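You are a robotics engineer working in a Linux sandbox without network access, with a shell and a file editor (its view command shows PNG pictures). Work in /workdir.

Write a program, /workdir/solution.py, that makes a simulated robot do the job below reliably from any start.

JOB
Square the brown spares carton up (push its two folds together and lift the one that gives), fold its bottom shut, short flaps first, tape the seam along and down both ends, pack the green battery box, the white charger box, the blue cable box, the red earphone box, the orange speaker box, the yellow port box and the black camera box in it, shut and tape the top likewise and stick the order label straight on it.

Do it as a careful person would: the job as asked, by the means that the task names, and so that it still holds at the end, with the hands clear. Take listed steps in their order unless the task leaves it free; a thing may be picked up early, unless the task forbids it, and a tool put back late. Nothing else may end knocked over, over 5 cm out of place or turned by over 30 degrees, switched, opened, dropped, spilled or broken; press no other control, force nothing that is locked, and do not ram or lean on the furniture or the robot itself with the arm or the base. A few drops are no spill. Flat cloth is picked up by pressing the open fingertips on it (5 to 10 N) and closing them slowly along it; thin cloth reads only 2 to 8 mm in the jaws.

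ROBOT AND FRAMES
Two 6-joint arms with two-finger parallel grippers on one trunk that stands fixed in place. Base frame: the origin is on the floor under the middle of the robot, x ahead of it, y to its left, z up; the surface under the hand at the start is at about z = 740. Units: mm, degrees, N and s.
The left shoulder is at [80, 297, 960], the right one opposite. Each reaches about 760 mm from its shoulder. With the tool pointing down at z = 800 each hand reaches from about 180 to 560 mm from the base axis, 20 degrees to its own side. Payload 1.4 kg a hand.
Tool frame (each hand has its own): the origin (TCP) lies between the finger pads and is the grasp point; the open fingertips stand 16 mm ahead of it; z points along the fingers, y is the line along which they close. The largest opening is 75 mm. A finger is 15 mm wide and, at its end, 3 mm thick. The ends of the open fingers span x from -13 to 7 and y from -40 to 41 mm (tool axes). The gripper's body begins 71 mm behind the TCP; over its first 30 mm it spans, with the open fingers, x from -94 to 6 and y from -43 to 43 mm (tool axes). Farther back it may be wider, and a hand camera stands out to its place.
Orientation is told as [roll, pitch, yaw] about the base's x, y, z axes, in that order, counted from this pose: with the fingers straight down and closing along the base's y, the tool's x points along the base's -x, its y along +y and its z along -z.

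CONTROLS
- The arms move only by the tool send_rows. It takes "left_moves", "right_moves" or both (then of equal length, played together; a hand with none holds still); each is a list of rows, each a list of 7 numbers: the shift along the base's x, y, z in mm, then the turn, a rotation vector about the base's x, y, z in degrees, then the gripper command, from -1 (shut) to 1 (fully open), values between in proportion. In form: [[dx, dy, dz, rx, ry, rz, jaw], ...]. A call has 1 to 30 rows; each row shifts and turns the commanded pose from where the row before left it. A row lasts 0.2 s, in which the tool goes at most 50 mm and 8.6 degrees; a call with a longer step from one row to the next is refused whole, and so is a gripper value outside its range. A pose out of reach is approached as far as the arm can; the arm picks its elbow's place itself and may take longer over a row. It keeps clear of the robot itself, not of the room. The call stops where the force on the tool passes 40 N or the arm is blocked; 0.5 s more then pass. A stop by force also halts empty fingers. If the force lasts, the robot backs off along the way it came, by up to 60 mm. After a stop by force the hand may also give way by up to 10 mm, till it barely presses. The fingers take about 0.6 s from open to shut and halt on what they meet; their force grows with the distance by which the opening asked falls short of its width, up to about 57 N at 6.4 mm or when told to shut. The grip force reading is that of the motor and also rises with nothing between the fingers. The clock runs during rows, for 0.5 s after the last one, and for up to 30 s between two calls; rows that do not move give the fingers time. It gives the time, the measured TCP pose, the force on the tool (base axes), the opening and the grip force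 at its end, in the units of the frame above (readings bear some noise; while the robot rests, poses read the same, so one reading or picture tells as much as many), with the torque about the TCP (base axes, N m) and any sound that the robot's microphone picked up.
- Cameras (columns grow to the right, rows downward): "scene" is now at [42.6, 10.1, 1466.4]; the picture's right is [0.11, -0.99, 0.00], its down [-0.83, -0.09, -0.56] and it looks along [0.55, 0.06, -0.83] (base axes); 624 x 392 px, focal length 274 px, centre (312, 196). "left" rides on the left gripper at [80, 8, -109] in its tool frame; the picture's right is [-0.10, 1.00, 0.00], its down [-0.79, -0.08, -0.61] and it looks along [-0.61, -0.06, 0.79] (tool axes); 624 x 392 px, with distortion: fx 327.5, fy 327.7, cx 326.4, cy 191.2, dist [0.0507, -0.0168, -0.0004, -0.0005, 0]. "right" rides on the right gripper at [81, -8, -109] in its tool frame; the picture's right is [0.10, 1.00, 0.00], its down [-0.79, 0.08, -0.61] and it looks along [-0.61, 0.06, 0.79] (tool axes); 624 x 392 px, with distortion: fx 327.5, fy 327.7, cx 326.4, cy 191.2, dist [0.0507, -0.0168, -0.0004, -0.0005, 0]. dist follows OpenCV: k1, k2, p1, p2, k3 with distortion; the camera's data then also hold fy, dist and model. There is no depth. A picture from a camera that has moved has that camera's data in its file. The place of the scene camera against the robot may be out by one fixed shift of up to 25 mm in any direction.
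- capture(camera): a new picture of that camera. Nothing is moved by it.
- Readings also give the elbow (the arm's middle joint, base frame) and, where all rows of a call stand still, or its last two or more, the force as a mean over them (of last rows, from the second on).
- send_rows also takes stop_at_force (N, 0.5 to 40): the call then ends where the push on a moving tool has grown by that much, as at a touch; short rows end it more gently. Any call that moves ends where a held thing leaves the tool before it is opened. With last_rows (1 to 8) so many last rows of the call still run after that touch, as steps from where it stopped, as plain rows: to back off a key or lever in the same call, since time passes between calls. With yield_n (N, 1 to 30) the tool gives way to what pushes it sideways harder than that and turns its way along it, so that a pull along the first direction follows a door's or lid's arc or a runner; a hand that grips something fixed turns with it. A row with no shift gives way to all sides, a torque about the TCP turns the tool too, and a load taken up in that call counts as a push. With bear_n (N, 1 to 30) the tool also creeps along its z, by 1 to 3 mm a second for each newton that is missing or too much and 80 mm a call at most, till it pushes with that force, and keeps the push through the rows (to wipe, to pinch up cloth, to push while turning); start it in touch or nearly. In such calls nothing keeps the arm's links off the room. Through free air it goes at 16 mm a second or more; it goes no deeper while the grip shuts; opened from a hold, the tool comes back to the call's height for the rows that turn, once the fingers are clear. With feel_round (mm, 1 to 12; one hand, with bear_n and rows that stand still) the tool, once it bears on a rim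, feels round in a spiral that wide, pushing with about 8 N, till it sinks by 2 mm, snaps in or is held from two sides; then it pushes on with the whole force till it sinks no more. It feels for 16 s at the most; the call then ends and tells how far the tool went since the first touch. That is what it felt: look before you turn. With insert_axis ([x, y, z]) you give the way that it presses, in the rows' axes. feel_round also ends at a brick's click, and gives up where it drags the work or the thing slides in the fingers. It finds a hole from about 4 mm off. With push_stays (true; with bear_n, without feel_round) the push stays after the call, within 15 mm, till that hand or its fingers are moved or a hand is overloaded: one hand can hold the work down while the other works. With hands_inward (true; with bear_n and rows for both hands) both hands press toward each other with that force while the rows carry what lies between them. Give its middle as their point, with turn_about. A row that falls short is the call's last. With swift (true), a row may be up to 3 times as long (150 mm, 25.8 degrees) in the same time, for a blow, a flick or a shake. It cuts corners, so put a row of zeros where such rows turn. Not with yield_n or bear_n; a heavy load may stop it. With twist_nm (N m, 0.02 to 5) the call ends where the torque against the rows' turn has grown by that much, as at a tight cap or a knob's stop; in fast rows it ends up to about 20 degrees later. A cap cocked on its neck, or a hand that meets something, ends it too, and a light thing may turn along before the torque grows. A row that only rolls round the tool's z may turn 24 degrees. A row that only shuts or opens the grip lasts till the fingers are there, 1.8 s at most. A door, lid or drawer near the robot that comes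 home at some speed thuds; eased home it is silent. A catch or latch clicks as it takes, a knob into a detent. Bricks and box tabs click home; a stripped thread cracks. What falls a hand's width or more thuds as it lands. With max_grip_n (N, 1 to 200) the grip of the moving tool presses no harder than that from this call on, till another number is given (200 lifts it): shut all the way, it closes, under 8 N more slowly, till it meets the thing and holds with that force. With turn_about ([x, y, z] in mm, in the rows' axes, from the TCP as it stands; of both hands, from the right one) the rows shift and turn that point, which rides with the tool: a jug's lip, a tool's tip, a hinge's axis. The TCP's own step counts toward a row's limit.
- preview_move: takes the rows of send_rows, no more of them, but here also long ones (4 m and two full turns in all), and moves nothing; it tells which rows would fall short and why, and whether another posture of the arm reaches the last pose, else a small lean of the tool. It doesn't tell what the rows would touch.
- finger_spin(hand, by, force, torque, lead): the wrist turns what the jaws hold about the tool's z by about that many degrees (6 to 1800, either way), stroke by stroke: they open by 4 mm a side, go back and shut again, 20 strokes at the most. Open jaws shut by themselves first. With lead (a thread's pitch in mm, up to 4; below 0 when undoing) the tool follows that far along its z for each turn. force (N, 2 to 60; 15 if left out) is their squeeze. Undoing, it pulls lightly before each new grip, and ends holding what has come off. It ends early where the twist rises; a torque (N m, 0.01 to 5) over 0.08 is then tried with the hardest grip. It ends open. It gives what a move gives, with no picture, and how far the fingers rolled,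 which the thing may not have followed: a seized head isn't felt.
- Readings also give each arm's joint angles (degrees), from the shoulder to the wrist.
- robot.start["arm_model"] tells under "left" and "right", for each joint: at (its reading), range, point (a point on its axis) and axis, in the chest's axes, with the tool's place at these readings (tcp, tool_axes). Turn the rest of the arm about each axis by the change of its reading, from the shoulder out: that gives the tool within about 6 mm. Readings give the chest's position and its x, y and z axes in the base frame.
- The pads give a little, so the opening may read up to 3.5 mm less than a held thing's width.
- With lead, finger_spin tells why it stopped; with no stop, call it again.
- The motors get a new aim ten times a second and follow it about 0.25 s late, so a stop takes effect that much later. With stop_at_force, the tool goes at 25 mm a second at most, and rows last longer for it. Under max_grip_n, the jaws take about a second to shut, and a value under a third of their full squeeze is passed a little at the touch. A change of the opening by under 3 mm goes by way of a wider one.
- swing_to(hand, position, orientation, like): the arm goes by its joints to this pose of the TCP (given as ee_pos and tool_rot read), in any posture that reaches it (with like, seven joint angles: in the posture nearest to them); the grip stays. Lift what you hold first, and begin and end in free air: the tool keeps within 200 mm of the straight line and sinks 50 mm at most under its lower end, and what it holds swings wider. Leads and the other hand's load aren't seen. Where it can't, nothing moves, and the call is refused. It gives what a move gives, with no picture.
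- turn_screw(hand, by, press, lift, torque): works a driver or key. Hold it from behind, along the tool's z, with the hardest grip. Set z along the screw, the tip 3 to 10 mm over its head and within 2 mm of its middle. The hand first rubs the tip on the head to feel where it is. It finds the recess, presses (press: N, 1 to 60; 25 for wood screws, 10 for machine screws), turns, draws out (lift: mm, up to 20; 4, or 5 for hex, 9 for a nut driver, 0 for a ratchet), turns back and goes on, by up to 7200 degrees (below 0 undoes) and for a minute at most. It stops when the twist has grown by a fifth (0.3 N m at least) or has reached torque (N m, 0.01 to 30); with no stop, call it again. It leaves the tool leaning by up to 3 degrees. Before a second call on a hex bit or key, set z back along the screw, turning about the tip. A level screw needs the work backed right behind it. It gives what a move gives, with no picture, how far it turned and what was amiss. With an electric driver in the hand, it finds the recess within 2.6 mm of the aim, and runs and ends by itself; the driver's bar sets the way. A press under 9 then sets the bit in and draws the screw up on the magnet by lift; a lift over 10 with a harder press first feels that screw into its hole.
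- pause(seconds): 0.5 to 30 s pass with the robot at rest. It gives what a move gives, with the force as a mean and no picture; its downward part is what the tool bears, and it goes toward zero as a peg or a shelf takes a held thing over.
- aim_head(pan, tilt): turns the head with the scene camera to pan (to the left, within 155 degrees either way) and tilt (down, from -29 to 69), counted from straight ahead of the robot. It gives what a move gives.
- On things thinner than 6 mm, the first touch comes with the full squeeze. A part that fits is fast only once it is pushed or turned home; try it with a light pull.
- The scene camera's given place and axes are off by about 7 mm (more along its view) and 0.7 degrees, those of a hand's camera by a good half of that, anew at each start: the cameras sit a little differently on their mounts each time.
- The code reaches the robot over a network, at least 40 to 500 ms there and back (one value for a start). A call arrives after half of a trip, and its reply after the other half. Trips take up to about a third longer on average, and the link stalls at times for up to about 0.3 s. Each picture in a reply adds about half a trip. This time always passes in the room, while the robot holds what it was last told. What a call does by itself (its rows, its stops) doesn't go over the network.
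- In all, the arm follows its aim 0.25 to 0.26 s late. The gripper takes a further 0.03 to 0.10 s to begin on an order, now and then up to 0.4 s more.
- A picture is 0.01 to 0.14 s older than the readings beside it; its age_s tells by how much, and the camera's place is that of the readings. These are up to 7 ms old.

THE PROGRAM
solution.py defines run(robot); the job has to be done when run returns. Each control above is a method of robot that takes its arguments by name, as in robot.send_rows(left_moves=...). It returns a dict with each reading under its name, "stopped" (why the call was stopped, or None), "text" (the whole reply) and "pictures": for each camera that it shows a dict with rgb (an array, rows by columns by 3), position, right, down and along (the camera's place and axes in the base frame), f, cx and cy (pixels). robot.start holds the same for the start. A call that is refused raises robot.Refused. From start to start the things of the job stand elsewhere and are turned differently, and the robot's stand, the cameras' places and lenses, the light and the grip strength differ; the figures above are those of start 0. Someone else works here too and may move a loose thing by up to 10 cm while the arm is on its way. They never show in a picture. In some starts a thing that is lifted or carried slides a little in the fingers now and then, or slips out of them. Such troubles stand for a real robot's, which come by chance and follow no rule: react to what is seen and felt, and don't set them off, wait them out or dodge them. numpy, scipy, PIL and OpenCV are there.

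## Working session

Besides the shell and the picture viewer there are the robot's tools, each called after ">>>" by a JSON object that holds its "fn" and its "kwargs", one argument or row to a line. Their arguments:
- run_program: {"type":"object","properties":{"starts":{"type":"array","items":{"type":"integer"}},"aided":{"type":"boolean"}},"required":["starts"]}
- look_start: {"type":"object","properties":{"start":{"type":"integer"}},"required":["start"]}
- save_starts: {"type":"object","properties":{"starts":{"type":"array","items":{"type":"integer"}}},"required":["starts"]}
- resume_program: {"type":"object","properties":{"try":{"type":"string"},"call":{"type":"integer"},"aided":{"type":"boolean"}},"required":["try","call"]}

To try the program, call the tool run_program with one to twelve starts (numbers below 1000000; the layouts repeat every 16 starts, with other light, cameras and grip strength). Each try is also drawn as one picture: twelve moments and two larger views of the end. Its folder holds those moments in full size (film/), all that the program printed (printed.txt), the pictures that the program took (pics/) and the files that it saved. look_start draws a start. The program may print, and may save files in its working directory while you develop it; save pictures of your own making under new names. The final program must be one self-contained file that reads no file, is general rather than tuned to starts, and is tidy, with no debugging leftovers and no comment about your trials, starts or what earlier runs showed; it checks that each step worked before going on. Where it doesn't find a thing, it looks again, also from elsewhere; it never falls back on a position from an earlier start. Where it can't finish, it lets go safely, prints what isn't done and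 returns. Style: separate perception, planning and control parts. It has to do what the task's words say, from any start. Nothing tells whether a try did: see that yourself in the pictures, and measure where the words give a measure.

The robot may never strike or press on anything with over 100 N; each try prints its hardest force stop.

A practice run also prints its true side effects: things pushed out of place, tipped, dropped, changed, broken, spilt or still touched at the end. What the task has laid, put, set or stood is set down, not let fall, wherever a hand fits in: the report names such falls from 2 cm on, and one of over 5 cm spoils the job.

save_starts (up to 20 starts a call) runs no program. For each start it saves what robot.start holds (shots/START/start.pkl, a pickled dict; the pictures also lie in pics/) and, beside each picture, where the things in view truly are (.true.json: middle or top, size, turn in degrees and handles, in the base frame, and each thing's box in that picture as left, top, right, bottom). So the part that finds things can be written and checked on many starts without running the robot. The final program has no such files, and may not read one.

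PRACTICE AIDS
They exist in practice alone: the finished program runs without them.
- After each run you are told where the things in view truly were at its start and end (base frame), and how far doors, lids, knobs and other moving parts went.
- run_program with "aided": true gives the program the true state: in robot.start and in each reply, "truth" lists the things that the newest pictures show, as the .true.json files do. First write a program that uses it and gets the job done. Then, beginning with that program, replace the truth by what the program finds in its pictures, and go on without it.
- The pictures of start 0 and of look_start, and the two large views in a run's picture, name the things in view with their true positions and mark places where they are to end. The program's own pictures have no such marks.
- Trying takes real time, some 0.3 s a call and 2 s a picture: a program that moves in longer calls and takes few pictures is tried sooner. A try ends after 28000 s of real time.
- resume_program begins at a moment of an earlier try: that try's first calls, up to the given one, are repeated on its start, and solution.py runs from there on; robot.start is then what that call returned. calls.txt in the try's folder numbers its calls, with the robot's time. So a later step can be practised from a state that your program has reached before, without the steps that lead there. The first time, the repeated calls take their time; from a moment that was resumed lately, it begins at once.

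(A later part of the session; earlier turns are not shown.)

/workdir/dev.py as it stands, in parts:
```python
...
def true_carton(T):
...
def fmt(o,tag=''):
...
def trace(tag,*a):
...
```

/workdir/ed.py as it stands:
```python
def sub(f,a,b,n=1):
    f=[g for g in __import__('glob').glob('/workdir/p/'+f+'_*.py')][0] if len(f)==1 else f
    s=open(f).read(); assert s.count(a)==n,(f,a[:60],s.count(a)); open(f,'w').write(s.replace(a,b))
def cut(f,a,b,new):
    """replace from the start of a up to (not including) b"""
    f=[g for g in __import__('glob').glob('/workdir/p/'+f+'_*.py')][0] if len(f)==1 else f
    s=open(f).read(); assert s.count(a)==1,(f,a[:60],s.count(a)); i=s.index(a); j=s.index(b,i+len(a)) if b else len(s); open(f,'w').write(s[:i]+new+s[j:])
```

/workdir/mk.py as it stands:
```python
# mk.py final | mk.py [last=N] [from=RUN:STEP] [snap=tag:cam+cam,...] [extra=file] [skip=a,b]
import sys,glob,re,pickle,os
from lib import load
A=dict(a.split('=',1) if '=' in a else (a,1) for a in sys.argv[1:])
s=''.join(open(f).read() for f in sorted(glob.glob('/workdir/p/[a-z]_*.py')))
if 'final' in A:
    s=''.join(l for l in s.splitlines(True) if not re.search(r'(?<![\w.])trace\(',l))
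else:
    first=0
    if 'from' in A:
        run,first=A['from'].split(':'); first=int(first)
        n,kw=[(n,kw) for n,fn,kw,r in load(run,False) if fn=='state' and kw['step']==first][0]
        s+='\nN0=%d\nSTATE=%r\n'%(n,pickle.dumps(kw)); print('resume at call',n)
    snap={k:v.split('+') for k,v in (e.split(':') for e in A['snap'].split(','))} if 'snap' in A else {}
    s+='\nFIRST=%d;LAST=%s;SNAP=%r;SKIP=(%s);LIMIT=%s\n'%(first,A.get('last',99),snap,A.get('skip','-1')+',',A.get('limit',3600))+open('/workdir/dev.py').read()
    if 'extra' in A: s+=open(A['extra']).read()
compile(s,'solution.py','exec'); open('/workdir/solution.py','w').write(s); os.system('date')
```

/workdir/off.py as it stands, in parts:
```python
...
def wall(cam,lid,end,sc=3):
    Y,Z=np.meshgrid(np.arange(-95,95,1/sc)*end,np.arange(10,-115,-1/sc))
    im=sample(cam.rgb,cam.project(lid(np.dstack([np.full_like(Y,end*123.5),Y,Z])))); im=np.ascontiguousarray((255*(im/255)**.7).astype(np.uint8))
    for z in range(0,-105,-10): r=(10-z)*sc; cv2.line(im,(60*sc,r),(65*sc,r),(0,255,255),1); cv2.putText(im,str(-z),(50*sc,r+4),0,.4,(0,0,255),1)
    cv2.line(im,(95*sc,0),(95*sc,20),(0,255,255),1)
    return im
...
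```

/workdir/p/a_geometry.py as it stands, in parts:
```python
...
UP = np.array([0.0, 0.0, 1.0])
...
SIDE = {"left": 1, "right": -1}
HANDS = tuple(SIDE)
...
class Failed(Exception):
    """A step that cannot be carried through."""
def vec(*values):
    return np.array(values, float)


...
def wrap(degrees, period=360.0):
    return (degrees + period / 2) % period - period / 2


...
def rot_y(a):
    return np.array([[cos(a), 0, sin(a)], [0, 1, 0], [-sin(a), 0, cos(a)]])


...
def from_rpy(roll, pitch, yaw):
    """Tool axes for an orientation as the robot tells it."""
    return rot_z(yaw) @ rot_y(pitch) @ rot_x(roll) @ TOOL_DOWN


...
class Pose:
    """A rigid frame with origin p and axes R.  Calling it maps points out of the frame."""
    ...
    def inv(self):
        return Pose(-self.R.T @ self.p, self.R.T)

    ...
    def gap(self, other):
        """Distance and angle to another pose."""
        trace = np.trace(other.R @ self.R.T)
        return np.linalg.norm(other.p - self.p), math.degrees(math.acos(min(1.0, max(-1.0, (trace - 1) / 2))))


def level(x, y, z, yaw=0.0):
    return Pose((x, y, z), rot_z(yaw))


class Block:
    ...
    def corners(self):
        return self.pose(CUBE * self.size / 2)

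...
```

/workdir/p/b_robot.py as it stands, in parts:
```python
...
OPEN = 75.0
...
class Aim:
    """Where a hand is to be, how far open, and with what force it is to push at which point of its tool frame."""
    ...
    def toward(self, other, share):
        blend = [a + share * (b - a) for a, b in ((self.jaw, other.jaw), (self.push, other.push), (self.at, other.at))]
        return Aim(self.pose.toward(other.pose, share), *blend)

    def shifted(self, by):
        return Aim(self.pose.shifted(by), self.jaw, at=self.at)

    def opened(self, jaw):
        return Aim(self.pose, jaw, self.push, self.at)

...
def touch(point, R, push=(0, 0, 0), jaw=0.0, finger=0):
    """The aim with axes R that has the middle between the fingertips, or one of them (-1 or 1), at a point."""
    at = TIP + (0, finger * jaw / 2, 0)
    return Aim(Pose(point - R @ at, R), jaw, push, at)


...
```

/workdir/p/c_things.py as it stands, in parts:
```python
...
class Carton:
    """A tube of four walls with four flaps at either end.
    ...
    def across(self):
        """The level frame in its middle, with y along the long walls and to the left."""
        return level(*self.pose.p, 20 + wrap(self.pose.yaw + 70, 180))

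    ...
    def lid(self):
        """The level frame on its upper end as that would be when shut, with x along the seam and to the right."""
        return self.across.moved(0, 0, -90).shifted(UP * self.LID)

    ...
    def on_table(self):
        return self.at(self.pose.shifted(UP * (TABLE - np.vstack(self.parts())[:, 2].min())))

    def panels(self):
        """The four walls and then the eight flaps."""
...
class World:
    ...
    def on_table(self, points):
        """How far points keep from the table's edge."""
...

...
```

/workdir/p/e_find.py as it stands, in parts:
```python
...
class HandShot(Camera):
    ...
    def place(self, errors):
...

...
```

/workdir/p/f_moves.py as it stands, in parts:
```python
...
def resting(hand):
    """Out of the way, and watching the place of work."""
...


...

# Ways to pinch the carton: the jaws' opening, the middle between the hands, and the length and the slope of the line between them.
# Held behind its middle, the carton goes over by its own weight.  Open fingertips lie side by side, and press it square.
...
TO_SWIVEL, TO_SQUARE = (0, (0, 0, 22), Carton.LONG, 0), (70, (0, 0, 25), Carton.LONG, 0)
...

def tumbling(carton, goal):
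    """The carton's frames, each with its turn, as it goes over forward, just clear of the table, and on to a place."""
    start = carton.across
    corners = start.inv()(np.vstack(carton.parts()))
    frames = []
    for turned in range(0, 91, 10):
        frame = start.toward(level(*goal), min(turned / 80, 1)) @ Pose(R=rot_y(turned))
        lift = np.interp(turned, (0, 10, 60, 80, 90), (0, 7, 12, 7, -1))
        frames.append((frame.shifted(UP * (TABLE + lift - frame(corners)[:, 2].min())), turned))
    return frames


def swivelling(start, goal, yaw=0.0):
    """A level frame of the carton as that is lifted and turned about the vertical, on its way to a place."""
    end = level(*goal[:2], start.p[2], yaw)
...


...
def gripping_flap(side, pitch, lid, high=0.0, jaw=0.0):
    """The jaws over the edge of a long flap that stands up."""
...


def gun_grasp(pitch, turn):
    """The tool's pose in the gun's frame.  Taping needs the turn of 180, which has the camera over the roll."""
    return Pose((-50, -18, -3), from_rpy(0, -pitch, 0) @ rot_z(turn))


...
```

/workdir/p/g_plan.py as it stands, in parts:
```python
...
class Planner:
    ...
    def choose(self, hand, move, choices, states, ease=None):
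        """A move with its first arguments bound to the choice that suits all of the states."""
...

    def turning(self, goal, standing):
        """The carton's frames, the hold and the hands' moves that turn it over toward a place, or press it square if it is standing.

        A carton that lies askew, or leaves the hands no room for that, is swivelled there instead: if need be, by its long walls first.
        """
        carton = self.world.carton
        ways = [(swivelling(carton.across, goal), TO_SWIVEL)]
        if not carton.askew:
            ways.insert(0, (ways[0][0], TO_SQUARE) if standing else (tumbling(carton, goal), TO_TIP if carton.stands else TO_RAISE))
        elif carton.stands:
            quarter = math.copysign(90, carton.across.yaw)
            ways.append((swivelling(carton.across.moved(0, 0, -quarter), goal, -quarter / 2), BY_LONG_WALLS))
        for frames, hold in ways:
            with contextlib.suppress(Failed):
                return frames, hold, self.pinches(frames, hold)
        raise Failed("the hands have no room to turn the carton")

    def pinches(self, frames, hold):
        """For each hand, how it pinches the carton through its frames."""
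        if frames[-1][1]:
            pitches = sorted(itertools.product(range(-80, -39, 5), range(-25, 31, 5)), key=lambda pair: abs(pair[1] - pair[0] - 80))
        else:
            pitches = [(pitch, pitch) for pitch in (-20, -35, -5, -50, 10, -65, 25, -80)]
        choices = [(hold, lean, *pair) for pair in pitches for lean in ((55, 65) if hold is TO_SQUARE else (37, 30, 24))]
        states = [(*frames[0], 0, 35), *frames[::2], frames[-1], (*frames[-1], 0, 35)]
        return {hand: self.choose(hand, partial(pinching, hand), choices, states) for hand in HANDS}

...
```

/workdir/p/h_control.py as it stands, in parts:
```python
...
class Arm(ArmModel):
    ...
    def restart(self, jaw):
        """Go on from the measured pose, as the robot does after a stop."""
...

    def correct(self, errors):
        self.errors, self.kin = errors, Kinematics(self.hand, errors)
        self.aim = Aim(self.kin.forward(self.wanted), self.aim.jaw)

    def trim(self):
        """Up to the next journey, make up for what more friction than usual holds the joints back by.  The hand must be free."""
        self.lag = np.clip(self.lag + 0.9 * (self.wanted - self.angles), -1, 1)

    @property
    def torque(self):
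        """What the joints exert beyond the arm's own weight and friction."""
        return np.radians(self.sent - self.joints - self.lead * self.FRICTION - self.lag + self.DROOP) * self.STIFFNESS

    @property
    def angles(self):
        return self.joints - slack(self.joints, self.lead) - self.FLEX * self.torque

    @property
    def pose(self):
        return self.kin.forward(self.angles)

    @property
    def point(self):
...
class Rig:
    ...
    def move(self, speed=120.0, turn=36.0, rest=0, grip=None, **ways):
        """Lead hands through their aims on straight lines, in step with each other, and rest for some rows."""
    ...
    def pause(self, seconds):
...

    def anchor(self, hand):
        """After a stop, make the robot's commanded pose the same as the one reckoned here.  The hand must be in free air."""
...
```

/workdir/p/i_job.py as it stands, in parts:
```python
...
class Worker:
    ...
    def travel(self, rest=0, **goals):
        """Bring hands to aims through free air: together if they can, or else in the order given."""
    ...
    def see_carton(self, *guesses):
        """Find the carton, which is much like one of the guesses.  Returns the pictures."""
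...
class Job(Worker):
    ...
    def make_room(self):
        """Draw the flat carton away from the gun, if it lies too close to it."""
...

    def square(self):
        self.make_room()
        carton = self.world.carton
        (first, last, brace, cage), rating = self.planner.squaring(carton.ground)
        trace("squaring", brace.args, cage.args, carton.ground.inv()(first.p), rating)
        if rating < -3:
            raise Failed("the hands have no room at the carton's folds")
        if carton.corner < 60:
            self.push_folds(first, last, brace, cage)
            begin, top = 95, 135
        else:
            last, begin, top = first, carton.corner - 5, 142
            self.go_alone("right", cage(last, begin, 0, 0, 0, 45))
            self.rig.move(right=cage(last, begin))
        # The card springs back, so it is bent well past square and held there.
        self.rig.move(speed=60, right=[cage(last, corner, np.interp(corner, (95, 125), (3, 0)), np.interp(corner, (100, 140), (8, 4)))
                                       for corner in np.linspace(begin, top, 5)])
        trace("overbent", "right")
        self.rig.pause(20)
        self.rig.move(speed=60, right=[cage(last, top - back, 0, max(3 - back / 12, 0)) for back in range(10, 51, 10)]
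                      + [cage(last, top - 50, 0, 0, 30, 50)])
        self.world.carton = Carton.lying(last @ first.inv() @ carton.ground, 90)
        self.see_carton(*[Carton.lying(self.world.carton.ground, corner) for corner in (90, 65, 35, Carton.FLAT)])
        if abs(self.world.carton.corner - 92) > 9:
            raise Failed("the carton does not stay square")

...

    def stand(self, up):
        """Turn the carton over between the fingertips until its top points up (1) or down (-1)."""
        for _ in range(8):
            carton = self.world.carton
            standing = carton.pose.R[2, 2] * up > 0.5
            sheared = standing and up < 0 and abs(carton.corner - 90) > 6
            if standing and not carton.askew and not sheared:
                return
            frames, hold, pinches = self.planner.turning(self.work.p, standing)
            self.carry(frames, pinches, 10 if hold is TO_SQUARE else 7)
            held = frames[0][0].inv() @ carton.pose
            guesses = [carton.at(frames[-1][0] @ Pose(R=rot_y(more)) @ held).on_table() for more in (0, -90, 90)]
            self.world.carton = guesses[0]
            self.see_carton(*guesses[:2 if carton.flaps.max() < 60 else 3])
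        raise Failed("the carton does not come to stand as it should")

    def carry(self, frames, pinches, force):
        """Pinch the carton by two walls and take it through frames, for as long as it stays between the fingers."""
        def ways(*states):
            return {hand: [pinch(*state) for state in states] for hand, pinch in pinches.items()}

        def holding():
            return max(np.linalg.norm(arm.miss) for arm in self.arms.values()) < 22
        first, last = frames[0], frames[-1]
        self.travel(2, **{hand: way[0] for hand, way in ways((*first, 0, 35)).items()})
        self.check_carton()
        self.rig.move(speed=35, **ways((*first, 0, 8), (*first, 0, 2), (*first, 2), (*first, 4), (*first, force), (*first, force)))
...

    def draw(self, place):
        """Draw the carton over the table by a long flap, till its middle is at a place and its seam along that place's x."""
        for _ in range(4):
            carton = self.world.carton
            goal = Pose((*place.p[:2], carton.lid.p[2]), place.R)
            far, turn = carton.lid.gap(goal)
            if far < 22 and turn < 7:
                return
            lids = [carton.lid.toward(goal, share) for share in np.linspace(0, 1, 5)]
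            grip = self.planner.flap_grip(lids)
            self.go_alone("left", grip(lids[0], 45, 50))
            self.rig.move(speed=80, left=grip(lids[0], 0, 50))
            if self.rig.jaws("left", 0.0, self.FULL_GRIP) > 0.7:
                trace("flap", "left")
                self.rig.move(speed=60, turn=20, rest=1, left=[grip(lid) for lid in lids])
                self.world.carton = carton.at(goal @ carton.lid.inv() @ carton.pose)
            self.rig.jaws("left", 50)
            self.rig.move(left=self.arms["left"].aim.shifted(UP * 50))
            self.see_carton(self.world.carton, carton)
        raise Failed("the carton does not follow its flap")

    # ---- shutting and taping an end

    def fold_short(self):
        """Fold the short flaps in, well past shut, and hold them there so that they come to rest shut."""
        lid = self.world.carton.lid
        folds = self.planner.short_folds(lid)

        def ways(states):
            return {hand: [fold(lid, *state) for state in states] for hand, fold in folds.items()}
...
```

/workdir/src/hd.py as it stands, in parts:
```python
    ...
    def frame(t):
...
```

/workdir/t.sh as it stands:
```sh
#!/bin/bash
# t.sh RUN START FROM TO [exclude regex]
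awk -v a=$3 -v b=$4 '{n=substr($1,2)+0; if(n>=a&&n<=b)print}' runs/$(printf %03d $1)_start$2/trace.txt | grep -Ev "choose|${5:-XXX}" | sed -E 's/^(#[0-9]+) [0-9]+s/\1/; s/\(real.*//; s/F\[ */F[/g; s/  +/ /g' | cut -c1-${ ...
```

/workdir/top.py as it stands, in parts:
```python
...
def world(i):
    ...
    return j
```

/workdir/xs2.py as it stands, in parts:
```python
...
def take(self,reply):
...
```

>>> {"fn": "resume_program", "kwargs": {
  "try": "064_start52",
  "call": 81,
  "aided": true
}}

```text
start 52: the program ran to its end; ended at 225 s after 36 calls; force stops 0; side effects: none; picture: runs/066_start52/film.png
truly, at the start (base frame, mm): brown spares carton middle [420.0, -19.0, 742.0], turned -111.0 degrees; green battery box middle [414.0, 179.0, 749.0], turned -13.0 degrees; brown spares carton inside top [378.0, -3.0, 828.0], turned -111.0 degrees; white charger box middle [275.0, 161.0, 757.0], turned 94.0 degrees; blue cable box middle [539.0, 227.0, 752.0], turned 122.0 degrees; red earphone box middle [274.0, 308.0, 754.0], turned -176.0 degrees; orange speaker box middle [556.0, 314.0, 753.0], turned 78.0 degrees; yellow port box middle [325.0, -331.0, 750.0], turned -60.0 degrees; black camera box middle [428.0, 282.0, 751.0], turned 16.0 degrees; brown spares carton back bottom flap middle [272.0, -145.0, 752.0], turned to 0.0 degrees (shut 90.0, open 0.0); brown spares carton left bottom flap middle [348.0, 46.0, 749.0], turned to 0.0 degrees (shut 90.0, open 0.0); brown spares carton front bottom flap middle [332.0, 14.0, 742.0], turned to 0.0 degrees (shut 90.0, open 0.0); brown spares carton back wall middle [360.0, -178.0, 752.0], turned to 178.0 degrees (shut 90.0, open 0.0); brown spares carton left wall middle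 [432.0, 14.0, 749.0], turned to 2.0 degrees (shut 90.0, open 0.0); brown spares carton back top flap middle [448.0, -211.0, 752.0], turned to 0.0 degrees (shut 90.0, open 0.0); brown spares carton left top flap middle [516.0, -18.0, 749.0], turned to 0.0 degrees (shut 90.0, open 0.0)
truly, at the end (base frame, mm): brown spares carton middle [320.0, -26.0, 876.0], turned -89.0 degrees; green battery box middle [400.0, 183.0, 749.0], turned -109.0 degrees; brown spares carton inside top [407.0, -25.0, 921.0], turned -89.0 degrees; white charger box middle [275.0, 161.0, 757.0], turned 94.0 degrees; blue cable box middle [539.0, 227.0, 752.0], turned 122.0 degrees; red earphone box middle [274.0, 308.0, 754.0], turned -176.0 degrees; orange speaker box middle [556.0, 314.0, 753.0], turned 78.0 degrees; black camera box middle [428.0, 282.0, 751.0], turned 16.0 degrees; order label middle [635.0, -394.0, 815.0], turned -132.0 degrees; brown spares carton right bottom flap middle [409.0, -149.0, 966.0], turned to -0.0 degrees (shut 90.0, open 0.0); brown spares carton left bottom flap middle [406.0, 95.0, 966.0], turned to -0.0 degrees (shut 90.0, open 0.0); brown spares carton right wall middle [409.0, -149.0, 876.0], turned to 88.7 degrees (shut 90.0, open 0.0); brown spares carton front bottom flap middle [321.0, -26.0, 970.0], turned to 0.5 degrees (shut 90.0, open 0.0); brown spares carton left wall middle [406.0, 95.0, 876.0], turned to 88.7 degrees (shut 90.0, open 0.0); brown spares carton back bottom flap middle [494.0, -28.0, 970.0], turned to 0.0 degrees (shut 90.0, open 0.0); brown spares carton right top flap middle [409.0, -149.0, 787.0], turned to -0.0 degrees (shut 90.0, open 0.0)
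truly, parts that move: brown spares carton back bottom flap turns from 90 (shut) to 0 (open) degrees: 0 at the start, 0 to 0 on the way, 0 at the end; brown spares carton left bottom flap turns from 90 (shut) to 0 (open) degrees: 0 at the start, 0 to 0 on the way, -0 at the end; brown spares carton front bottom flap turns from 90 (shut) to 0 (open) degrees: 0 at the start, 0 to 0.5 on the way, 0.5 at the end; brown spares carton back wall turns from 90 (shut) to 0 (open) degrees: 178 at the start, 86.4 to 178 on the way, 97.7 at the end; brown spares carton left wall turns from 90 (shut) to 0 (open) degrees: 2 at the start, 2 to 93.6 on the way, 88.7 at the end; brown spares carton back top flap turns from 90 (shut) to 0 (open) degrees: 0 at the start, 0 to 0 on the way, 0 at the end; brown spares carton left top flap turns from 90 (shut) to 0 (open) degrees: 0 at the start, 0 to 0.2 on the way, 0.2 at the end; brown spares carton right wall turns from 90 (shut) to 0 (open) degrees: 93.6 at the start, 81.2 to 93.6 on the way, 88.7 at the end
#117 224s end real 34 cpu 2
```

```bash
cd /workdir && W=200 ./t.sh 66 52 81 130 | head -40
```

```text
#81 == 4 stand the carton bottom up 
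#83 snap [408,-25,828] h-108 Z[54,-18,0] a93 [158,42,1] [-158,39,-2]
#84 check 0.85 0.85 [407,-26,828] h-108 Z[1,0,0] a93 f[0,0,0,0] TRUE e[-1,-1,0] r[0,0,1] a93 
#86 snap [408,-28,829] h-108 Z[54,-18,0] a91 [123,23,0] [-121,23,0]
#86 pinched L(miss[2,-1,0] F[-2.2 -5.8 2. ] w0.0) R(miss[-1,-1,-1] F[2.3 6.7 0.8] w0.0)
#88 snap [407,-27,832] h-103 Z[55,-13,0] a85 [121,25,0] [-124,23,0]
#88 carried L(miss[-4,-3,-1] F[-1. -5.8 1.9] w0.0) R(miss[2,-4,-4] F[-0.1 5.7 3.6] w0.0)
#90 snap [408,-23,834] h-95 Z[57,-5,0] a81 [120,24,-1] [-125,23,0]
#90 carried L(miss[-7,-3,-1] F[0.1 -6.2 0.9] w0.0) R(miss[5,-4,-2] F[-1. 5.8 3.6] w0.0)
#92 snap [406,-19,828] h-88 Z[57,1,0] a81 [119,23,-1] [-125,23,0]
#92 carried L(miss[-7,-3,-1] F[1. -6.8 0.1] w0.0) R(miss[2,-2,-1] F[-1.3 6. 2.3] w0.0)
#94 snap [407,-20,827] h-88 Z[57,1,0] a81 [159,38,6] [-161,37,0]
#96 snap [406,-18,828] h-89 Z[57,1,0] a82 [299,266,-113] [-262,265,-122]
#99 carton 3 0.85 0.66 [403,-17,828] h-88 Z[1,0,0] a81 f[0,0,0,0] TRUE e[-2,0,0] r[0,0,0] a82 
#101 snap [406,-18,828] h-89 Z[57,1,0] a82 [162,9,-30] [-159,21,-32]
#102 check 0.83 0.83 [403,-17,828] h-88 Z[1,0,0] a81 f[0,0,0,0] TRUE e[-2,0,0] r[0,0,1] a82 
#104 snap [407,-18,829] h-88 Z[57,1,0] a88 [122,-1,-28] [-122,3,-34]
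#104 pinched L(miss[4,0,1] F[-2.7 -4.7 3.9] w0.0) R(miss[-2,0,-3] F[-1.3 6. 0.9] w0.2)
#106 snap [409,-18,899] h-88 Z[39,1,-41] a88 [122,2,-29] [-123,8,-34]
#106 carried L(miss[7,0,1] F[-1.2 -5.6 2.6] w0.0) R(miss[7,0,1] F[-1.8 5.6 2. ] w0.2)
#108 snap [403,-19,907] h-89 Z[23,1,-52] a88 [123,1,-30] [-122,7,-36]
#108 carried L(miss[2,0,-1] F[0. -6.5 1.5] w0.0) R(miss[-1,1,-1] F[-0.1 6.2 1.5] w0.2)
#110 snap [405,-20,876] h-89 Z[0,0,-57] a88 [123,2,-33] [-123,5,-32]
#110 carried L(miss[1,0,4] F[0.4 -7.1 0.3] w0.0) R(miss[-2,1,4] F[0.1 6.7 0.5] w0.2)
#112 snap [405,-20,876] h-89 Z[0,0,-57] a88 [161,-1,-40] [-158,9,-47]
#114 snap [405,-20,876] h-89 Z[0,0,-57] a88 [301,-112,-218] [-258,-122,-216]
#117 carton 3 0.83 0.69 [404,-21,876] h-89 Z[0,0,-1] a88 f[1,1,0,1] TRUE e[-1,-1,-1] r[0,0,0] a88 
#117 end real 34 cpu 2
```

```bash
cd /workdir && cat > xc.py <<'E'
def run(robot):
    r=robot.capture(camera='scene'); T={t['name'].replace('brown spares ',''):t for t in r['truth']}
    t=true_carton(T); print('snap %s h%d Z%s a%d %s'%(fmt(t.pose.p),t.lid.yaw,fmt(t.pose.R[:,2]*57),t.corner,t.named),[fmt(t.pose.inv()(np.array(r[h+'_ee_pos']))) for h in HANDS])
E
python3 mk.py extra=xc.py
```

```text
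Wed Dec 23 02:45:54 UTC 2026
```

>>> {"fn": "resume_program", "kwargs": {
  "try": "064_start52",
  "call": 98,
  "aided": true
}}

```text
start 52: the program crashed; ended at 217 s after 1 calls; force stops 0; side effects: pk carton right is still touched; pk carton left is still touched; picture: runs/067_start52/film.png
truly, at the start (base frame, mm): brown spares carton middle [420.0, -19.0, 742.0], turned -111.0 degrees; green battery box middle [414.0, 179.0, 749.0], turned -13.0 degrees; brown spares carton inside top [378.0, -3.0, 828.0], turned -111.0 degrees; white charger box middle [275.0, 161.0, 757.0], turned 94.0 degrees; blue cable box middle [539.0, 227.0, 752.0], turned 122.0 degrees; red earphone box middle [274.0, 308.0, 754.0], turned -176.0 degrees; orange speaker box middle [556.0, 314.0, 753.0], turned 78.0 degrees; yellow port box middle [325.0, -331.0, 750.0], turned -60.0 degrees; black camera box middle [428.0, 282.0, 751.0], turned 16.0 degrees; brown spares carton back bottom flap middle [272.0, -145.0, 752.0], turned to 0.0 degrees (shut 90.0, open 0.0); brown spares carton left bottom flap middle [348.0, 46.0, 749.0], turned to 0.0 degrees (shut 90.0, open 0.0); brown spares carton front bottom flap middle [332.0, 14.0, 742.0], turned to 0.0 degrees (shut 90.0, open 0.0); brown spares carton back wall middle [360.0, -178.0, 752.0], turned to 178.0 degrees (shut 90.0, open 0.0); brown spares carton left wall middle [432.0, 14.0, 749.0], turned to 2.0 degrees (shut 90.0, open 0.0); brown spares carton back top flap middle [448.0, -211.0, 752.0], turned to 0.0 degrees (shut 90.0, open 0.0); brown spares carton left top flap middle [516.0, -18.0, 749.0], turned to 0.0 degrees (shut 90.0, open 0.0)
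truly, at the end (base frame, mm): brown spares carton middle [349.0, -24.0, 876.0], turned -75.0 degrees; green battery box middle [400.0, 183.0, 749.0], turned -109.0 degrees; brown spares carton inside top [432.0, -2.0, 921.0], turned -75.0 degrees; white charger box middle [275.0, 161.0, 757.0], turned 94.0 degrees; blue cable box middle [539.0, 227.0, 752.0], turned 122.0 degrees; red earphone box middle [274.0, 308.0, 754.0], turned -176.0 degrees; orange speaker box middle [556.0, 314.0, 753.0], turned 78.0 degrees; yellow port box middle [423.0, -542.0, 750.0], turned -124.0 degrees; black camera box middle [428.0, 282.0, 751.0], turned 16.0 degrees; order label middle [635.0, -394.0, 815.0], turned -132.0 degrees; brown spares carton left bottom flap middle [405.0, 90.0, 966.0], turned to -0.0 degrees (shut 90.0, open 0.0); brown spares carton left wall middle [405.0, 90.0, 876.0], turned to 71.7 degrees (shut 90.0, open 0.0); brown spares carton right bottom flap middle [465.0, -146.0, 966.0], turned to -0.0 degrees (shut 90.0, open 0.0); brown spares carton right wall middle [465.0, -146.0, 876.0], turned to 71.7 degrees (shut 90.0, open 0.0); brown spares carton left top flap middle [405.0, 89.0, 787.0], turned to 0.2 degrees (shut 90.0, open 0.0); brown spares carton right top flap middle [465.0, -146.0, 787.0], turned to -0.0 degrees (shut 90.0, open 0.0)
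truly, parts that move: brown spares carton back bottom flap turns from 90 (shut) to 0 (open) degrees: 0 at the start, 0 to 0 on the way, 0 at the end; brown spares carton left bottom flap turns from 90 (shut) to 0 (open) degrees: 0 at the start, 0 to 0 on the way, -0 at the end; brown spares carton front bottom flap turns from 90 (shut) to 0 (open) degrees: 0 at the start, 0 to 0 on the way, 0 at the end; brown spares carton back wall turns from 90 (shut) to 0 (open) degrees: 178 at the start, 86.4 to 178 on the way, 97.8 at the end; brown spares carton left wall turns from 90 (shut) to 0 (open) degrees: 2 at the start, 2 to 93.6 on the way, 71.7 at the end; brown spares carton back top flap turns from 90 (shut) to 0 (open) degrees: 0 at the start, 0 to 0 on the way, 0 at the end; brown spares carton left top flap turns from 90 (shut) to 0 (open) degrees: 0 at the start, 0 to 0.2 on the way, 0.2 at the end; brown spares carton right wall turns from 90 (shut) to 0 (open) degrees: 93.6 at the start, 71.7 to 93.6 on the way, 71.7 at the end
Traceback (most recent call last):
  File "solution.py", line 2882, in run
    t=true_carton(T); print('snap %s h%d Z%s a%d %s'%(fmt(t.pose.p),t.lid.yaw,fmt(t.pose.R[:,2]*57),t.corner,t.named),[fmt(t.pose.inv()(np.array(r[h+'_ee_pos']))) for h in HANDS])
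                                                                                                                                                 ~^^^^^^^^^^^^^
KeyError: 'left_ee_pos'
```

```bash
cd /workdir && sed -n '30,68p;254,262p' p/g_plan.py; grep -n "TO_SQUARE\|gripping_flap" p/*.py | cut -c1-120; cat /tmp/fake_16_80.txt | head; sed -n '90,140p' dev.py
```

```text
    STOWAGE = {"green": (END, 30), "blue": (END, -31), "yellow": (END, 30), "red": (0, 34), "white": (0, -28), "black": (0, 34), "orange": (0, -28)}
    ROUTE_ROOM = 25.0

    def __init__(self, world, arms):
        self.world, self.arms = world, arms

    # ---- rating

    def judge(self, touched=(), ignored=(), extra=()):
        """A function that tells how much room (mm) or joint travel (degrees), whichever is less, aims leave a hand.

        The fingers may touch the table and the things named in touched.
        """
        for_fingers = Solids(self.world.obstacles("table", *touched, *ignored) + list(extra))
        for_body, for_guard = Solids(self.world.obstacles(*ignored) + list(extra)), Solids([World.PLATE])

        def ease(hand, aims, load=Load()):
            kin = self.arms[hand].kin
            postures = [kin.inverse(aim.pose) for aim in aims]
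            margin = min(kin.margin(q) for q in postures) - 1
            if margin < 0:
                return margin - 20
            balls = [np.vstack([kin.balls(q, aim.jaw), carried(aim.pose, load.balls)]) for q, aim in zip(postures, aims)]
            return min(margin, for_fingers.clearance(np.vstack([b[:FINGER_BALLS] for b in balls])),
                       for_body.clearance(np.vstack([b[FINGER_BALLS:] for b in balls])),
                       for_guard.clearance(np.vstack([carried(aim.pose, GUARD) for aim in aims])) - 3)
        return ease

    def choose(self, hand, move, choices, states, ease=None):
        """A move with its first arguments bound to the choice that suits all of the states."""
        ease = ease or self.judge(ignored=["carton"])
        choice, rating = best_of(choices, lambda choice: ease(hand, [move(*choice, *state) for state in states]))
        trace("choose", hand, getattr(move, "func", move).__name__, choice, rating)
        if rating < 0:
            raise Failed(f"the {hand} hand has no room for its move")
        return partial(move, *choice)

    # ---- routes

        return {hand: self.choose(hand, partial(folding_long, hand), choices[hand], states) for hand in HANDS}

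    def flap_grip(self, lids):
        states = [(lids[0], 45, 50), *[(lid,) for lid in lids], (lids[-1], 45, 50)]
        return self.choose("left", gripping_flap, [(side, pitch) for pitch in (-20, -10, -30, -40) for side in (-1, 1)], states)

    # ---- the gun and the label

    @staticmethod
p/f_moves.py:50:TO_SWIVEL, TO_SQUARE = (0, (0, 0, 22), Carton.LONG, 0), (70, (0, 0, 25), Carton.LONG, 0)
p/f_moves.py:123:def gripping_flap(side, pitch, lid, high=0.0, jaw=0.0):
p/g_plan.py:228:            ways.insert(0, (ways[0][0], TO_SQUARE) if standing else (tumbling(carton, goal), TO_TIP if c
p/g_plan.py:243:        choices = [(hold, lean, *pair) for pair in pitches for lean in ((55, 65) if hold is TO_SQUARE el
p/g_plan.py:258:        return self.choose("left", gripping_flap, [(side, pitch) for pitch in (-20, -10, -30, -40) for s
p/i_job.py:465:            self.carry(frames, pinches, 10 if hold is TO_SQUARE else 7)
20(4) 4:WARN limit -0 right body
55(7) 6:Stopped at step 7, as the left hand has no room for its move.
        if i<FIRST or i in SKIP: return True
        _put('state',{'step':i,'job':freeze(job),'gauge':D['gauge']},{})
        if i>LAST: raise Enough()
        say('== %d'%i,name,'(real %d cpu %d)'%(time.time()-D['t0'],time.process_time())); return False
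    if tag=='stroke':
        lid=a[0]; A=D['job'].arms
        say(tag,a[1],*['%s%s F%s'%(h[0],fmt(lid.inv()(A[h].pose(A[h].aim.at))),lid.R.T@A[h].push()) for h in HANDS[::-1]]); tag=a[1]
    elif tag=='failed' and not isinstance(a[0],Failed): say('failed CRASH',traceback.format_exc(limit=-2)[-500:],loud=True)
    else: say(tag,*[fmt(o,tag) for o in a])
    if tag in SNAP and D['job']:
        for c in SNAP[tag]: D['job'].look(c)
        t=true_carton(D['T'])
        if t: say('   snap %s h%d Z%s a%d %s'%(fmt(t.pose.p+D['gauge']),t.lid.yaw,fmt(t.pose.R[:,2]*57),t.corner,t.named))
_look=Worker.look
def look(self,name):
    c=_look(self,name); _put('camera',{'name':name,'pose':freeze(c.pose),'tint':c.tint,'free':cv2.imencode('.png',np.uint8(c.free))[1]},{}); return c
Worker.look=look
def run(robot):
    D['f']=open('log.pkl','wb'); D['out']=open('trace.txt','w'); D['t0']=time.time(); _dog(); robot=Logged(robot)
    if 'STATE' in globals(): S=pickle.loads(STATE); job=revive(S['job'],robot); D['gauge']=S['gauge']
    else: job=Job(robot)
    try: job.run()
    except Enough:
        try:
            if 'after' in globals(): after(job)
        except Exception as e: say(repr(e),loud=True)
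    except BaseException: say(traceback.format_exc()[-900:],loud=True)
    say('end real %d cpu %d'%(time.time()-D['t0'],time.process_time()),loud=True)
```

```bash
cd /workdir && cp -r p p_v2 && cat > e1.py <<'E'
from ed import *
sub('c','''    @property
    def upper(self):''','''    @property
    def slant(self):
        """By how much the short walls of the standing carton are turned from square, seen from above."""
        return wrap(self.panels()[0].pose.yaw - self.pose.yaw, 180)

    @property
    def upper(self):''')
cut('f','# Ways to pinch the carton','def tumbling','''# Ways to pinch the carton: the middle between the hands, and the length and the slope of the line between them.
# Held behind its middle, the carton goes over by its own weight.
TO_RAISE, TO_TIP = ((-28, 0, 0), Carton.LONG, -0.04), ((-40, 0, -8), Carton.LONG, 0)
TO_SWIVEL, BY_LONG_WALLS = ((0, 0, 22), Carton.LONG, 0), ((0, 0, 22), Carton.WIDE, 0)


def pinching(hand, hold, lean, first, last, frame, turned=0.0, force=0.0, gap=0.0):
    """Fingertips on a wall.  They turn with the carton from their first pitch on, but not beyond the last."""
    side, (middle, length, slope) = SIDE[hand], hold
    outward = side * vec(0, 1, slope)
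    point = frame(middle + outward * (length / 2 + 6 + gap)) + UP * 0.6 * max(gap - 8, 0)
    return touch(point, frame.R @ from_rpy(-side * lean, min(first, last - turned), 0), force * (0.06 * UP - frame.R @ outward))


''')
cut('f','def gripping_flap','def gun_grasp','''def gripping_flap(aside, pitch, end, slant=0.0, high=0.0, jaw=0.0):
    """The jaws over the edge of a flap that stands up, so far along the y of a level frame on the carton's upper end."""
    return Aim(end @ Pose((0, aside, Carton.FLAP - 15 + high), from_rpy(0, pitch, slant)), jaw)


''')
cut('g','    def turning(self','        elif carton.stands:','''    def turning(self, goal):
        """The carton's frames and the hands' moves that turn it over toward a place.

        A carton that lies askew, or leaves the hands no room for that, is swivelled there instead: if need be, by its long walls first.
        """
        carton = self.world.carton
        ways = [(swivelling(carton.across, goal), TO_SWIVEL)]
        if not carton.askew:
            ways.insert(0, (tumbling(carton, goal), TO_TIP if carton.stands else TO_RAISE))
''')
sub('g','return frames, hold, self.pinches','return frames, self.pinches')
sub('g','for lean in ((55, 65) if hold is TO_SQUARE else (37, 30, 24))]','for lean in (37, 30, 24)]')
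cut('g','    def flap_grip','    # ---- the gun and the label','''    def flap_way(self, hand, asides, states):
        """A hand's aims as it leads the carton through states by one of the flaps that stand so far aside."""
        choices = [(aside, pitch) for pitch in (-20, -10, -30, -40, -52) for aside in asides]
        grip = self.choose(hand, gripping_flap, choices, [(*states[0], 45, 50), *states, (*states[-1], 45, 50)])
        return [grip(*state) for state in states]

    def drawing(self, goal):
        """The left hand's way as it brings the carton's lid to a goal by a long flap."""
        aside, lid = (Carton.WIDE + Carton.CARD) / 2, self.world.carton.lid
        return {"left": self.flap_way("left", (-aside, aside), [(lid.toward(goal, share), 0) for share in np.linspace(0, 1, 5)])}

    def truing(self, goal):
        """Both hands' ways as they pull the standing carton square by its short flaps, and to a place."""
        carton = self.world.carton
        first = carton.across.shifted(UP * (Carton.LID - 5))
        states = [(first.toward(level(*goal[:2], first.p[2]), share), carton.slant - share * (carton.slant + math.copysign(4, carton.slant)))
                  for share in np.linspace(0, 1, 5)]
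        return {hand: self.flap_way(hand, [SIDE[hand] * (Carton.LONG + Carton.CARD) / 2], states) for hand in HANDS}

''')
cut('i','    def stand(self, up)','        def ways(*states)','''    def stand(self, up):
        """Turn the carton over between the fingertips until its top points up (1) or down (-1), and see that it is still square."""
        for _ in range(8):
            carton = self.world.carton
            sheared = up < 0 and abs(carton.corner - 90) > (6 if carton.stands else 15)
            if sheared and carton.stands:
                self.true_up()
            elif sheared:
                self.square(creased=True)
            elif carton.askew or carton.pose.R[2, 2] * up < 0.5:
                self.turn_over()
            else:
                return
        raise Failed("the carton does not come to stand as it should")

    def turn_over(self):
        carton, (frames, pinches) = self.world.carton, self.planner.turning(self.work.p)
        self.carry(frames, pinches)
        held = frames[0][0].inv() @ carton.pose
        guesses = [carton.at(frames[-1][0] @ Pose(R=rot_y(more)) @ held).on_table() for more in (0, -90, 90)]
        self.world.carton = guesses[0]
        self.see_carton(*guesses[:2 if carton.flaps.max() < 60 else 3])

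    def carry(self, frames, pinches, force=7.0):
        """Pinch the carton by two walls and take it through frames, for as long as it stays between the fingers."""
''')
cut('i','    def draw(self, place)','    # ---- shutting and taping','''    def true_up(self):
        """Pull the standing carton square."""
        if self.world.carton.askew:
            self.draw(level(*self.work.p, -90))
        carton = self.world.carton
        self.lead_by_flaps(self.planner.truing(self.work.p))
        self.world.carton = Carton(level(*self.work.p[:2], carton.pose.p[2]) @ carton.across.inv() @ carton.pose, 90, carton.flaps)
        self.see_carton(self.world.carton, carton)

    def draw(self, place):
        """Draw the carton over the table by a long flap, till its middle is at a place and its seam along that place's x."""
        for _ in range(4):
            carton = self.world.carton
            goal = Pose((*place.p[:2], carton.lid.p[2]), place.R)
            far, turn = carton.lid.gap(goal)
            if far < 22 and turn < 7:
                return
            self.lead_by_flaps(self.planner.drawing(goal))
            self.world.carton = carton.at(goal @ carton.lid.inv() @ carton.pose)
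            self.see_carton(self.world.carton, carton)
        raise Failed("the carton does not follow its flap")

    def lead_by_flaps(self, ways):
        """Grip a flap at the start of each hand's way and, if the jaws have caught it, lead it to the way's end."""
        def at(index, jaw, high=0.0):
            return {hand: way[index].opened(jaw).shifted(UP * high) for hand, way in ways.items()}
        self.travel(3, **{"right": resting("right"), **at(0, 50, 45)})
        self.rig.move(speed=80, **at(0, 50))
        self.rig.move(rest=3, grip=self.FULL_GRIP, **at(0, 0))
        caught = min(self.arms[hand].width for hand in ways) > 0.7
        if caught:
            self.rig.move(speed=60, turn=20, rest=1, **ways)
        trace("flap", *ways)
        self.rig.move(rest=3, **at(-1 if caught else 0, 50))
        self.rig.move(**at(-1 if caught else 0, 50, 50))

''')
sub('i','''    def square(self):
        self.make_room()''','''    def square(self, creased=False):
        """Raise the walls of the lying carton.  New card springs back, so unless it is creased it is held well past square for a while."""
        self.make_room()''')
sub('i','''        # The card springs back, so it is bent well past square and held there.
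''','''        top, wait = (112, 2) if creased else (top, 20)
''')
sub('i','self.rig.pause(20)','self.rig.pause(wait)')
sub('i','''        self.rig.move(speed=60, right=[cage(last, top - back, 0, max(3 - back / 12, 0)) for back in range(10, 51, 10)]
                      + [cage(last, top - 50, 0, 0, 30, 50)])''','''        corners = np.linspace(top, max(top - 50, 85), 6)[1:]
        self.rig.move(speed=60, right=[cage(last, corner, 0, max(3 - (top - corner) / 12, 0)) for corner in corners]
                      + [cage(last, corners[-1], 0, 0, 30, 50)])''')
E
PYTHONPATH=. python3 e1.py && cat > xr.py <<'E'
_revive=revive
def revive(state,robot):
    job=_revive(state,robot); job.rig.take(robot.pause(seconds=0.5))
    for h,a in job.arms.items(): a.restart(OPEN); job.rig.adrift.add(h); job.rig.anchor(h)
    c=job.world.carton; job.world.carton=c.at(c.across@Pose(R=rot_y(90))@c.across.inv()@c.pose).on_table(); job.see_carton()
    return job
E
python3 mk.py from=64_52:4 last=6 extra=xr.py limit=900; grep -n "" runs/064_start52/calls.txt | sed -n '100,103p;120,124p' | cut -c1-80
```

```text
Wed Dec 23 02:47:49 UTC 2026
resume at call 81
100:100 223.9 s send_rows
101:101 223.9 s capture
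102:102 224.1 s capture
103:103 224.2 s capture
120:120 267.4 s send_rows
121:121 267.5 s capture
122:122 267.7 s capture
123:123 267.8 s capture
124:124 268.1 s capture
```

>>> {"fn": "resume_program", "kwargs": {
  "try": "064_start52",
  "call": 100,
  "aided": true
}}

```text
start 52: the program ran to its end; ended at 293 s after 36 calls; force stops 0; side effects: none; picture: runs/068_start52/film.png
truly, at the start (base frame, mm): brown spares carton middle [420.0, -19.0, 742.0], turned -111.0 degrees; green battery box middle [414.0, 179.0, 749.0], turned -13.0 degrees; brown spares carton inside top [378.0, -3.0, 828.0], turned -111.0 degrees; white charger box middle [275.0, 161.0, 757.0], turned 94.0 degrees; blue cable box middle [539.0, 227.0, 752.0], turned 122.0 degrees; red earphone box middle [274.0, 308.0, 754.0], turned -176.0 degrees; orange speaker box middle [556.0, 314.0, 753.0], turned 78.0 degrees; yellow port box middle [325.0, -331.0, 750.0], turned -60.0 degrees; black camera box middle [428.0, 282.0, 751.0], turned 16.0 degrees; brown spares carton back bottom flap middle [272.0, -145.0, 752.0], turned to 0.0 degrees (shut 90.0, open 0.0); brown spares carton left bottom flap middle [348.0, 46.0, 749.0], turned to 0.0 degrees (shut 90.0, open 0.0); brown spares carton front bottom flap middle [332.0, 14.0, 742.0], turned to 0.0 degrees (shut 90.0, open 0.0); brown spares carton back wall middle [360.0, -178.0, 752.0], turned to 178.0 degrees (shut 90.0, open 0.0); brown spares carton left wall middle [432.0, 14.0, 749.0], turned to 2.0 degrees (shut 90.0, open 0.0); brown spares carton back top flap middle [448.0, -211.0, 752.0], turned to 0.0 degrees (shut 90.0, open 0.0); brown spares carton left top flap middle [516.0, -18.0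, 749.0], turned to 0.0 degrees (shut 90.0, open 0.0)
truly, at the end (base frame, mm): brown spares carton middle [357.0, -96.0, 876.0], turned -32.0 degrees; green battery box middle [400.0, 183.0, 749.0], turned -109.0 degrees; brown spares carton inside top [402.0, -22.0, 921.0], turned -32.0 degrees; white charger box middle [275.0, 161.0, 757.0], turned 94.0 degrees; blue cable box middle [539.0, 227.0, 752.0], turned 122.0 degrees; red earphone box middle [274.0, 308.0, 754.0], turned -176.0 degrees; orange speaker box middle [556.0, 314.0, 753.0], turned 78.0 degrees; black camera box middle [428.0, 282.0, 751.0], turned 16.0 degrees; order label middle [635.0, -394.0, 815.0], turned -132.0 degrees; brown spares carton front bottom flap middle [357.0, -96.0, 970.0], turned to -0.6 degrees (shut 90.0, open 0.0); brown spares carton back bottom flap middle [454.0, 50.0, 970.0], turned to -1.4 degrees (shut 90.0, open 0.0); brown spares carton left bottom flap middle [337.0, 17.0, 924.0], turned to 88.9 degrees (shut 90.0, open 0.0); brown spares carton left wall middle [301.0, 41.0, 876.0], turned to 87.7 degrees (shut 90.0, open 0.0); brown spares carton right bottom flap middle [473.0, -63.0, 923.0], turned to 90.3 degrees (shut 90.0, open 0.0); brown spares carton back wall middle [453.0, 49.0, 876.0], turned to 92.3 degrees (shut 90.0, open 0.0); red tape gun middle [399.0, -408.0, 769.0], turned 5.0 degrees
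truly, parts that move: brown spares carton back bottom flap turns from 90 (shut) to 0 (open) degrees: 0 at the start, -1.5 to 0 on the way, -1.4 at the end; brown spares carton left bottom flap turns from 90 (shut) to 0 (open) degrees: 0 at the start, 0 to 146.5 on the way, 88.9 at the end; brown spares carton front bottom flap turns from 90 (shut) to 0 (open) degrees: 0 at the start, -1.5 to 0.5 on the way, -0.6 at the end; brown spares carton back wall turns from 90 (shut) to 0 (open) degrees: 178 at the start, 85.9 to 178 on the way, 92.3 at the end; brown spares carton left wall turns from 90 (shut) to 0 (open) degrees: 2 at the start, 2 to 94.1 on the way, 87.7 at the end; brown spares carton back top flap turns from 90 (shut) to 0 (open) degrees: 0 at the start, 0 to 0 on the way, 0 at the end; brown spares carton left top flap turns from 90 (shut) to 0 (open) degrees: 0 at the start, 0 to 0.2 on the way, 0.2 at the end; brown spares carton right wall turns from 90 (shut) to 0 (open) degrees: 80.5 at the start, 62 to 94.1 on the way, 87.7 at the end
#117 292s end real 55 cpu 1
```

```bash
cd /workdir && cut -c1-200 runs/068_start52/trace.txt | head -40
```

```text
#88 228s carton 3 0.64 0.72 [429,-24,876] h-67 Z[0,0,-1] a62 f[1,0,1,2] TRUE e[-2,6,-1] r[0,0,0] a62 
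#88 228s == 4 stand the carton bottom up (real 5 cpu 0)
#88 228s choose left gripping_flap (122 -20) 12
#88 228s choose right gripping_flap (-122 -30) 20
#92 239s flap L(miss[-2,3,-1] F[ 0.1 -0.4  0.1] w2.1) R(miss[-2,-2,-3] F[-0.4  0.1  1.2] w2.8)
#98 247s carton 3 0.81 0.64 [405,-22,876] h-89 Z[0,0,-1] a93 f[1,1,0,1] TRUE e[1,-1,-1] r[0,0,0] a93 
#98 247s == 5 fold the short flaps of the bottom (real 20 cpu 1)
#98 247s choose left folding_short (12) 27
#98 247s choose right folding_short (12) 21
#100 250s check 0.77 0.77 [405,-22,876] h-89 Z[0,0,-1] a93 f[1,1,0,1] TRUE e[1,-1,-1] r[0,0,0] a93 
#101 255s overbent L(miss[-2,1,0] F[ 0.4  2.3 -2.1] w0.1) R(miss[-2,0,1] F[ 0.6 -2.3 -2.5] w0.0)
#107 273s carton 3 0.84 0.57 [407,-23,876] h-89 Z[0,0,-1] a91 f[90,90,-1,-2] TRUE e[1,-1,-1] r[0,0,0] a92 lb89 rb90
#107 273s == 6 turn the bottom's seam to the gun (real 41 cpu 1)
#107 273s choose left gripping_flap (-87 -40) 34
#111 284s flap L(miss[-2,6,1] F[ 0.4 -0.8 -0.5] w2.5)
#117 292s carton 3 0.78 0.63 [403,-18,876] h-31 Z[0,0,-1] a87 f[90,90,-2,0] TRUE e[0,-2,-1] r[0,0,0] a87 lb89 rb90
#117 292s end real 55 cpu 1
```

```bash
cd /workdir && python3 mk.py from=64_52:4 last=4 extra=xr.py limit=900; cat /tmp/fake_16_80.txt
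```

```text
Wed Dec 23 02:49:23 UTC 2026
resume at call 81
20(4) 4:WARN limit -0 right body
55(7) 6:Stopped at step 7, as the left hand has no room for its move.
```

>>> {"fn": "resume_program", "kwargs": {
  "try": "064_start52",
  "call": 109,
  "aided": true
}}

```text
start 52: the program crashed; ended at 247 s after 7 calls; force stops 0; side effects: none; picture: runs/069_start52/film.png
truly, at the start (base frame, mm): brown spares carton middle [420.0, -19.0, 742.0], turned -111.0 degrees; green battery box middle [414.0, 179.0, 749.0], turned -13.0 degrees; brown spares carton inside top [378.0, -3.0, 828.0], turned -111.0 degrees; white charger box middle [275.0, 161.0, 757.0], turned 94.0 degrees; blue cable box middle [539.0, 227.0, 752.0], turned 122.0 degrees; red earphone box middle [274.0, 308.0, 754.0], turned -176.0 degrees; orange speaker box middle [556.0, 314.0, 753.0], turned 78.0 degrees; yellow port box middle [325.0, -331.0, 750.0], turned -60.0 degrees; black camera box middle [428.0, 282.0, 751.0], turned 16.0 degrees; brown spares carton back bottom flap middle [272.0, -145.0, 752.0], turned to 0.0 degrees (shut 90.0, open 0.0); brown spares carton left bottom flap middle [348.0, 46.0, 749.0], turned to 0.0 degrees (shut 90.0, open 0.0); brown spares carton front bottom flap middle [332.0, 14.0, 742.0], turned to 0.0 degrees (shut 90.0, open 0.0); brown spares carton back wall middle [360.0, -178.0, 752.0], turned to 178.0 degrees (shut 90.0, open 0.0); brown spares carton left wall middle [432.0, 14.0, 749.0], turned to 2.0 degrees (shut 90.0, open 0.0); brown spares carton back top flap middle [448.0, -211.0, 752.0], turned to 0.0 degrees (shut 90.0, open 0.0); brown spares carton left top flap middle [516.0, -18.0, 749.0], turned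 to 0.0 degrees (shut 90.0, open 0.0)
truly, at the end (base frame, mm): brown spares carton middle [345.0, -74.0, 876.0], turned -38.0 degrees; green battery box middle [400.0, 183.0, 749.0], turned -109.0 degrees; brown spares carton inside top [398.0, -5.0, 921.0], turned -38.0 degrees; white charger box middle [275.0, 161.0, 757.0], turned 94.0 degrees; blue cable box middle [539.0, 227.0, 752.0], turned 122.0 degrees; red earphone box middle [274.0, 308.0, 754.0], turned -176.0 degrees; orange speaker box middle [556.0, 314.0, 753.0], turned 78.0 degrees; black camera box middle [428.0, 282.0, 751.0], turned 16.0 degrees; order label middle [635.0, -394.0, 815.0], turned -132.0 degrees; brown spares carton front bottom flap middle [345.0, -73.0, 970.0], turned to 0.5 degrees (shut 90.0, open 0.0); brown spares carton left bottom flap middle [328.0, 39.0, 966.0], turned to -0.0 degrees (shut 90.0, open 0.0); brown spares carton right bottom flap middle [518.0, -113.0, 966.0], turned to 0.4 degrees (shut 90.0, open 0.0); brown spares carton left wall middle [328.0, 39.0, 876.0], turned to 62.5 degrees (shut 90.0, open 0.0); brown spares carton right wall middle [519.0, -113.0, 876.0], turned to 62.5 degrees (shut 90.0, open 0.0); red tape gun middle [399.0, -408.0, 769.0], turned 5.0 degrees; brown spares carton back bottom flap middle [502.0, 0.0, 970.0], turned to 0.0 degrees (shut 90.0, open 0.0)
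truly, parts that move: brown spares carton back bottom flap turns from 90 (shut) to 0 (open) degrees: 0 at the start, 0 to 0 on the way, 0 at the end; brown spares carton left bottom flap turns from 90 (shut) to 0 (open) degrees: 0 at the start, 0 to 0 on the way, -0 at the end; brown spares carton front bottom flap turns from 90 (shut) to 0 (open) degrees: 0 at the start, 0 to 0.5 on the way, 0.5 at the end; brown spares carton back wall turns from 90 (shut) to 0 (open) degrees: 178 at the start, 135.3 to 178 on the way, 135.3 at the end; brown spares carton left wall turns from 90 (shut) to 0 (open) degrees: 2 at the start, 2 to 80.5 on the way, 62.5 at the end; brown spares carton back top flap turns from 90 (shut) to 0 (open) degrees: 0 at the start, 0 to 0 on the way, 0 at the end; brown spares carton left top flap turns from 90 (shut) to 0 (open) degrees: 0 at the start, 0 to 0.2 on the way, 0.2 at the end; brown spares carton right wall turns from 90 (shut) to 0 (open) degrees: 80.5 at the start, 44.7 to 80.5 on the way, 62.5 at the end
Traceback (most recent call last):
  File "solution.py", line 2916, in run
    if 'STATE' in globals(): S=pickle.loads(STATE); job=revive(S['job'],robot); D['gauge']=S['gauge']
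                                                        ~~~~~~^^^^^^^^^^^^^^^^
  File "solution.py", line 2929, in revive
    c=job.world.carton; job.world.carton=c.at(c.across@Pose(R=rot_y(90))@c.across.inv()@c.pose).on_table(); job.see_carton()
                                                                                                            ~~~~~~~~~~~~~~^^
  File "solution.py", line 2200, in see_carton
    raise Failed("the carton is not to be seen as it should be")
<run_path>.Failed: the carton is not to be seen as it should be
```

```bash
cd /workdir && cut -c1-200 runs/069_start52/trace.txt | head -40;  cat /tmp/fake_16_80.txt
```

```text
#88 246s carton 3 0.47 0.20 [440,-38,876] h-75 Z[0,0,-1] a90 f[7,-1,-2,2] TRUE e[17,-1,-1] r[0,0,-37] a62 
#88 246s carton 3 0.53 0.30 [448,-64,876] h-38 Z[0,0,-1] a91 f[-1,2,1,11] TRUE e[24,-27,-1] r[0,0,-1] a62 
#88 246s carton 3 0.52 0.23 [409,-11,876] h18 Z[0,0,-1] a108 f[7,4,1,9] TRUE e[-14,26,-1] r[0,0,-124] a62 
#88 246s carton 3 0.52 0.23 [420,-25,876] h9 Z[0,0,-1] a118 f[0,-1,-3,-7] TRUE e[-3,13,-1] r[0,0,-132] a62 
20(4) 4:WARN limit -0 right body
55(7) 6:Stopped at step 7, as the left hand has no room for its move.
```

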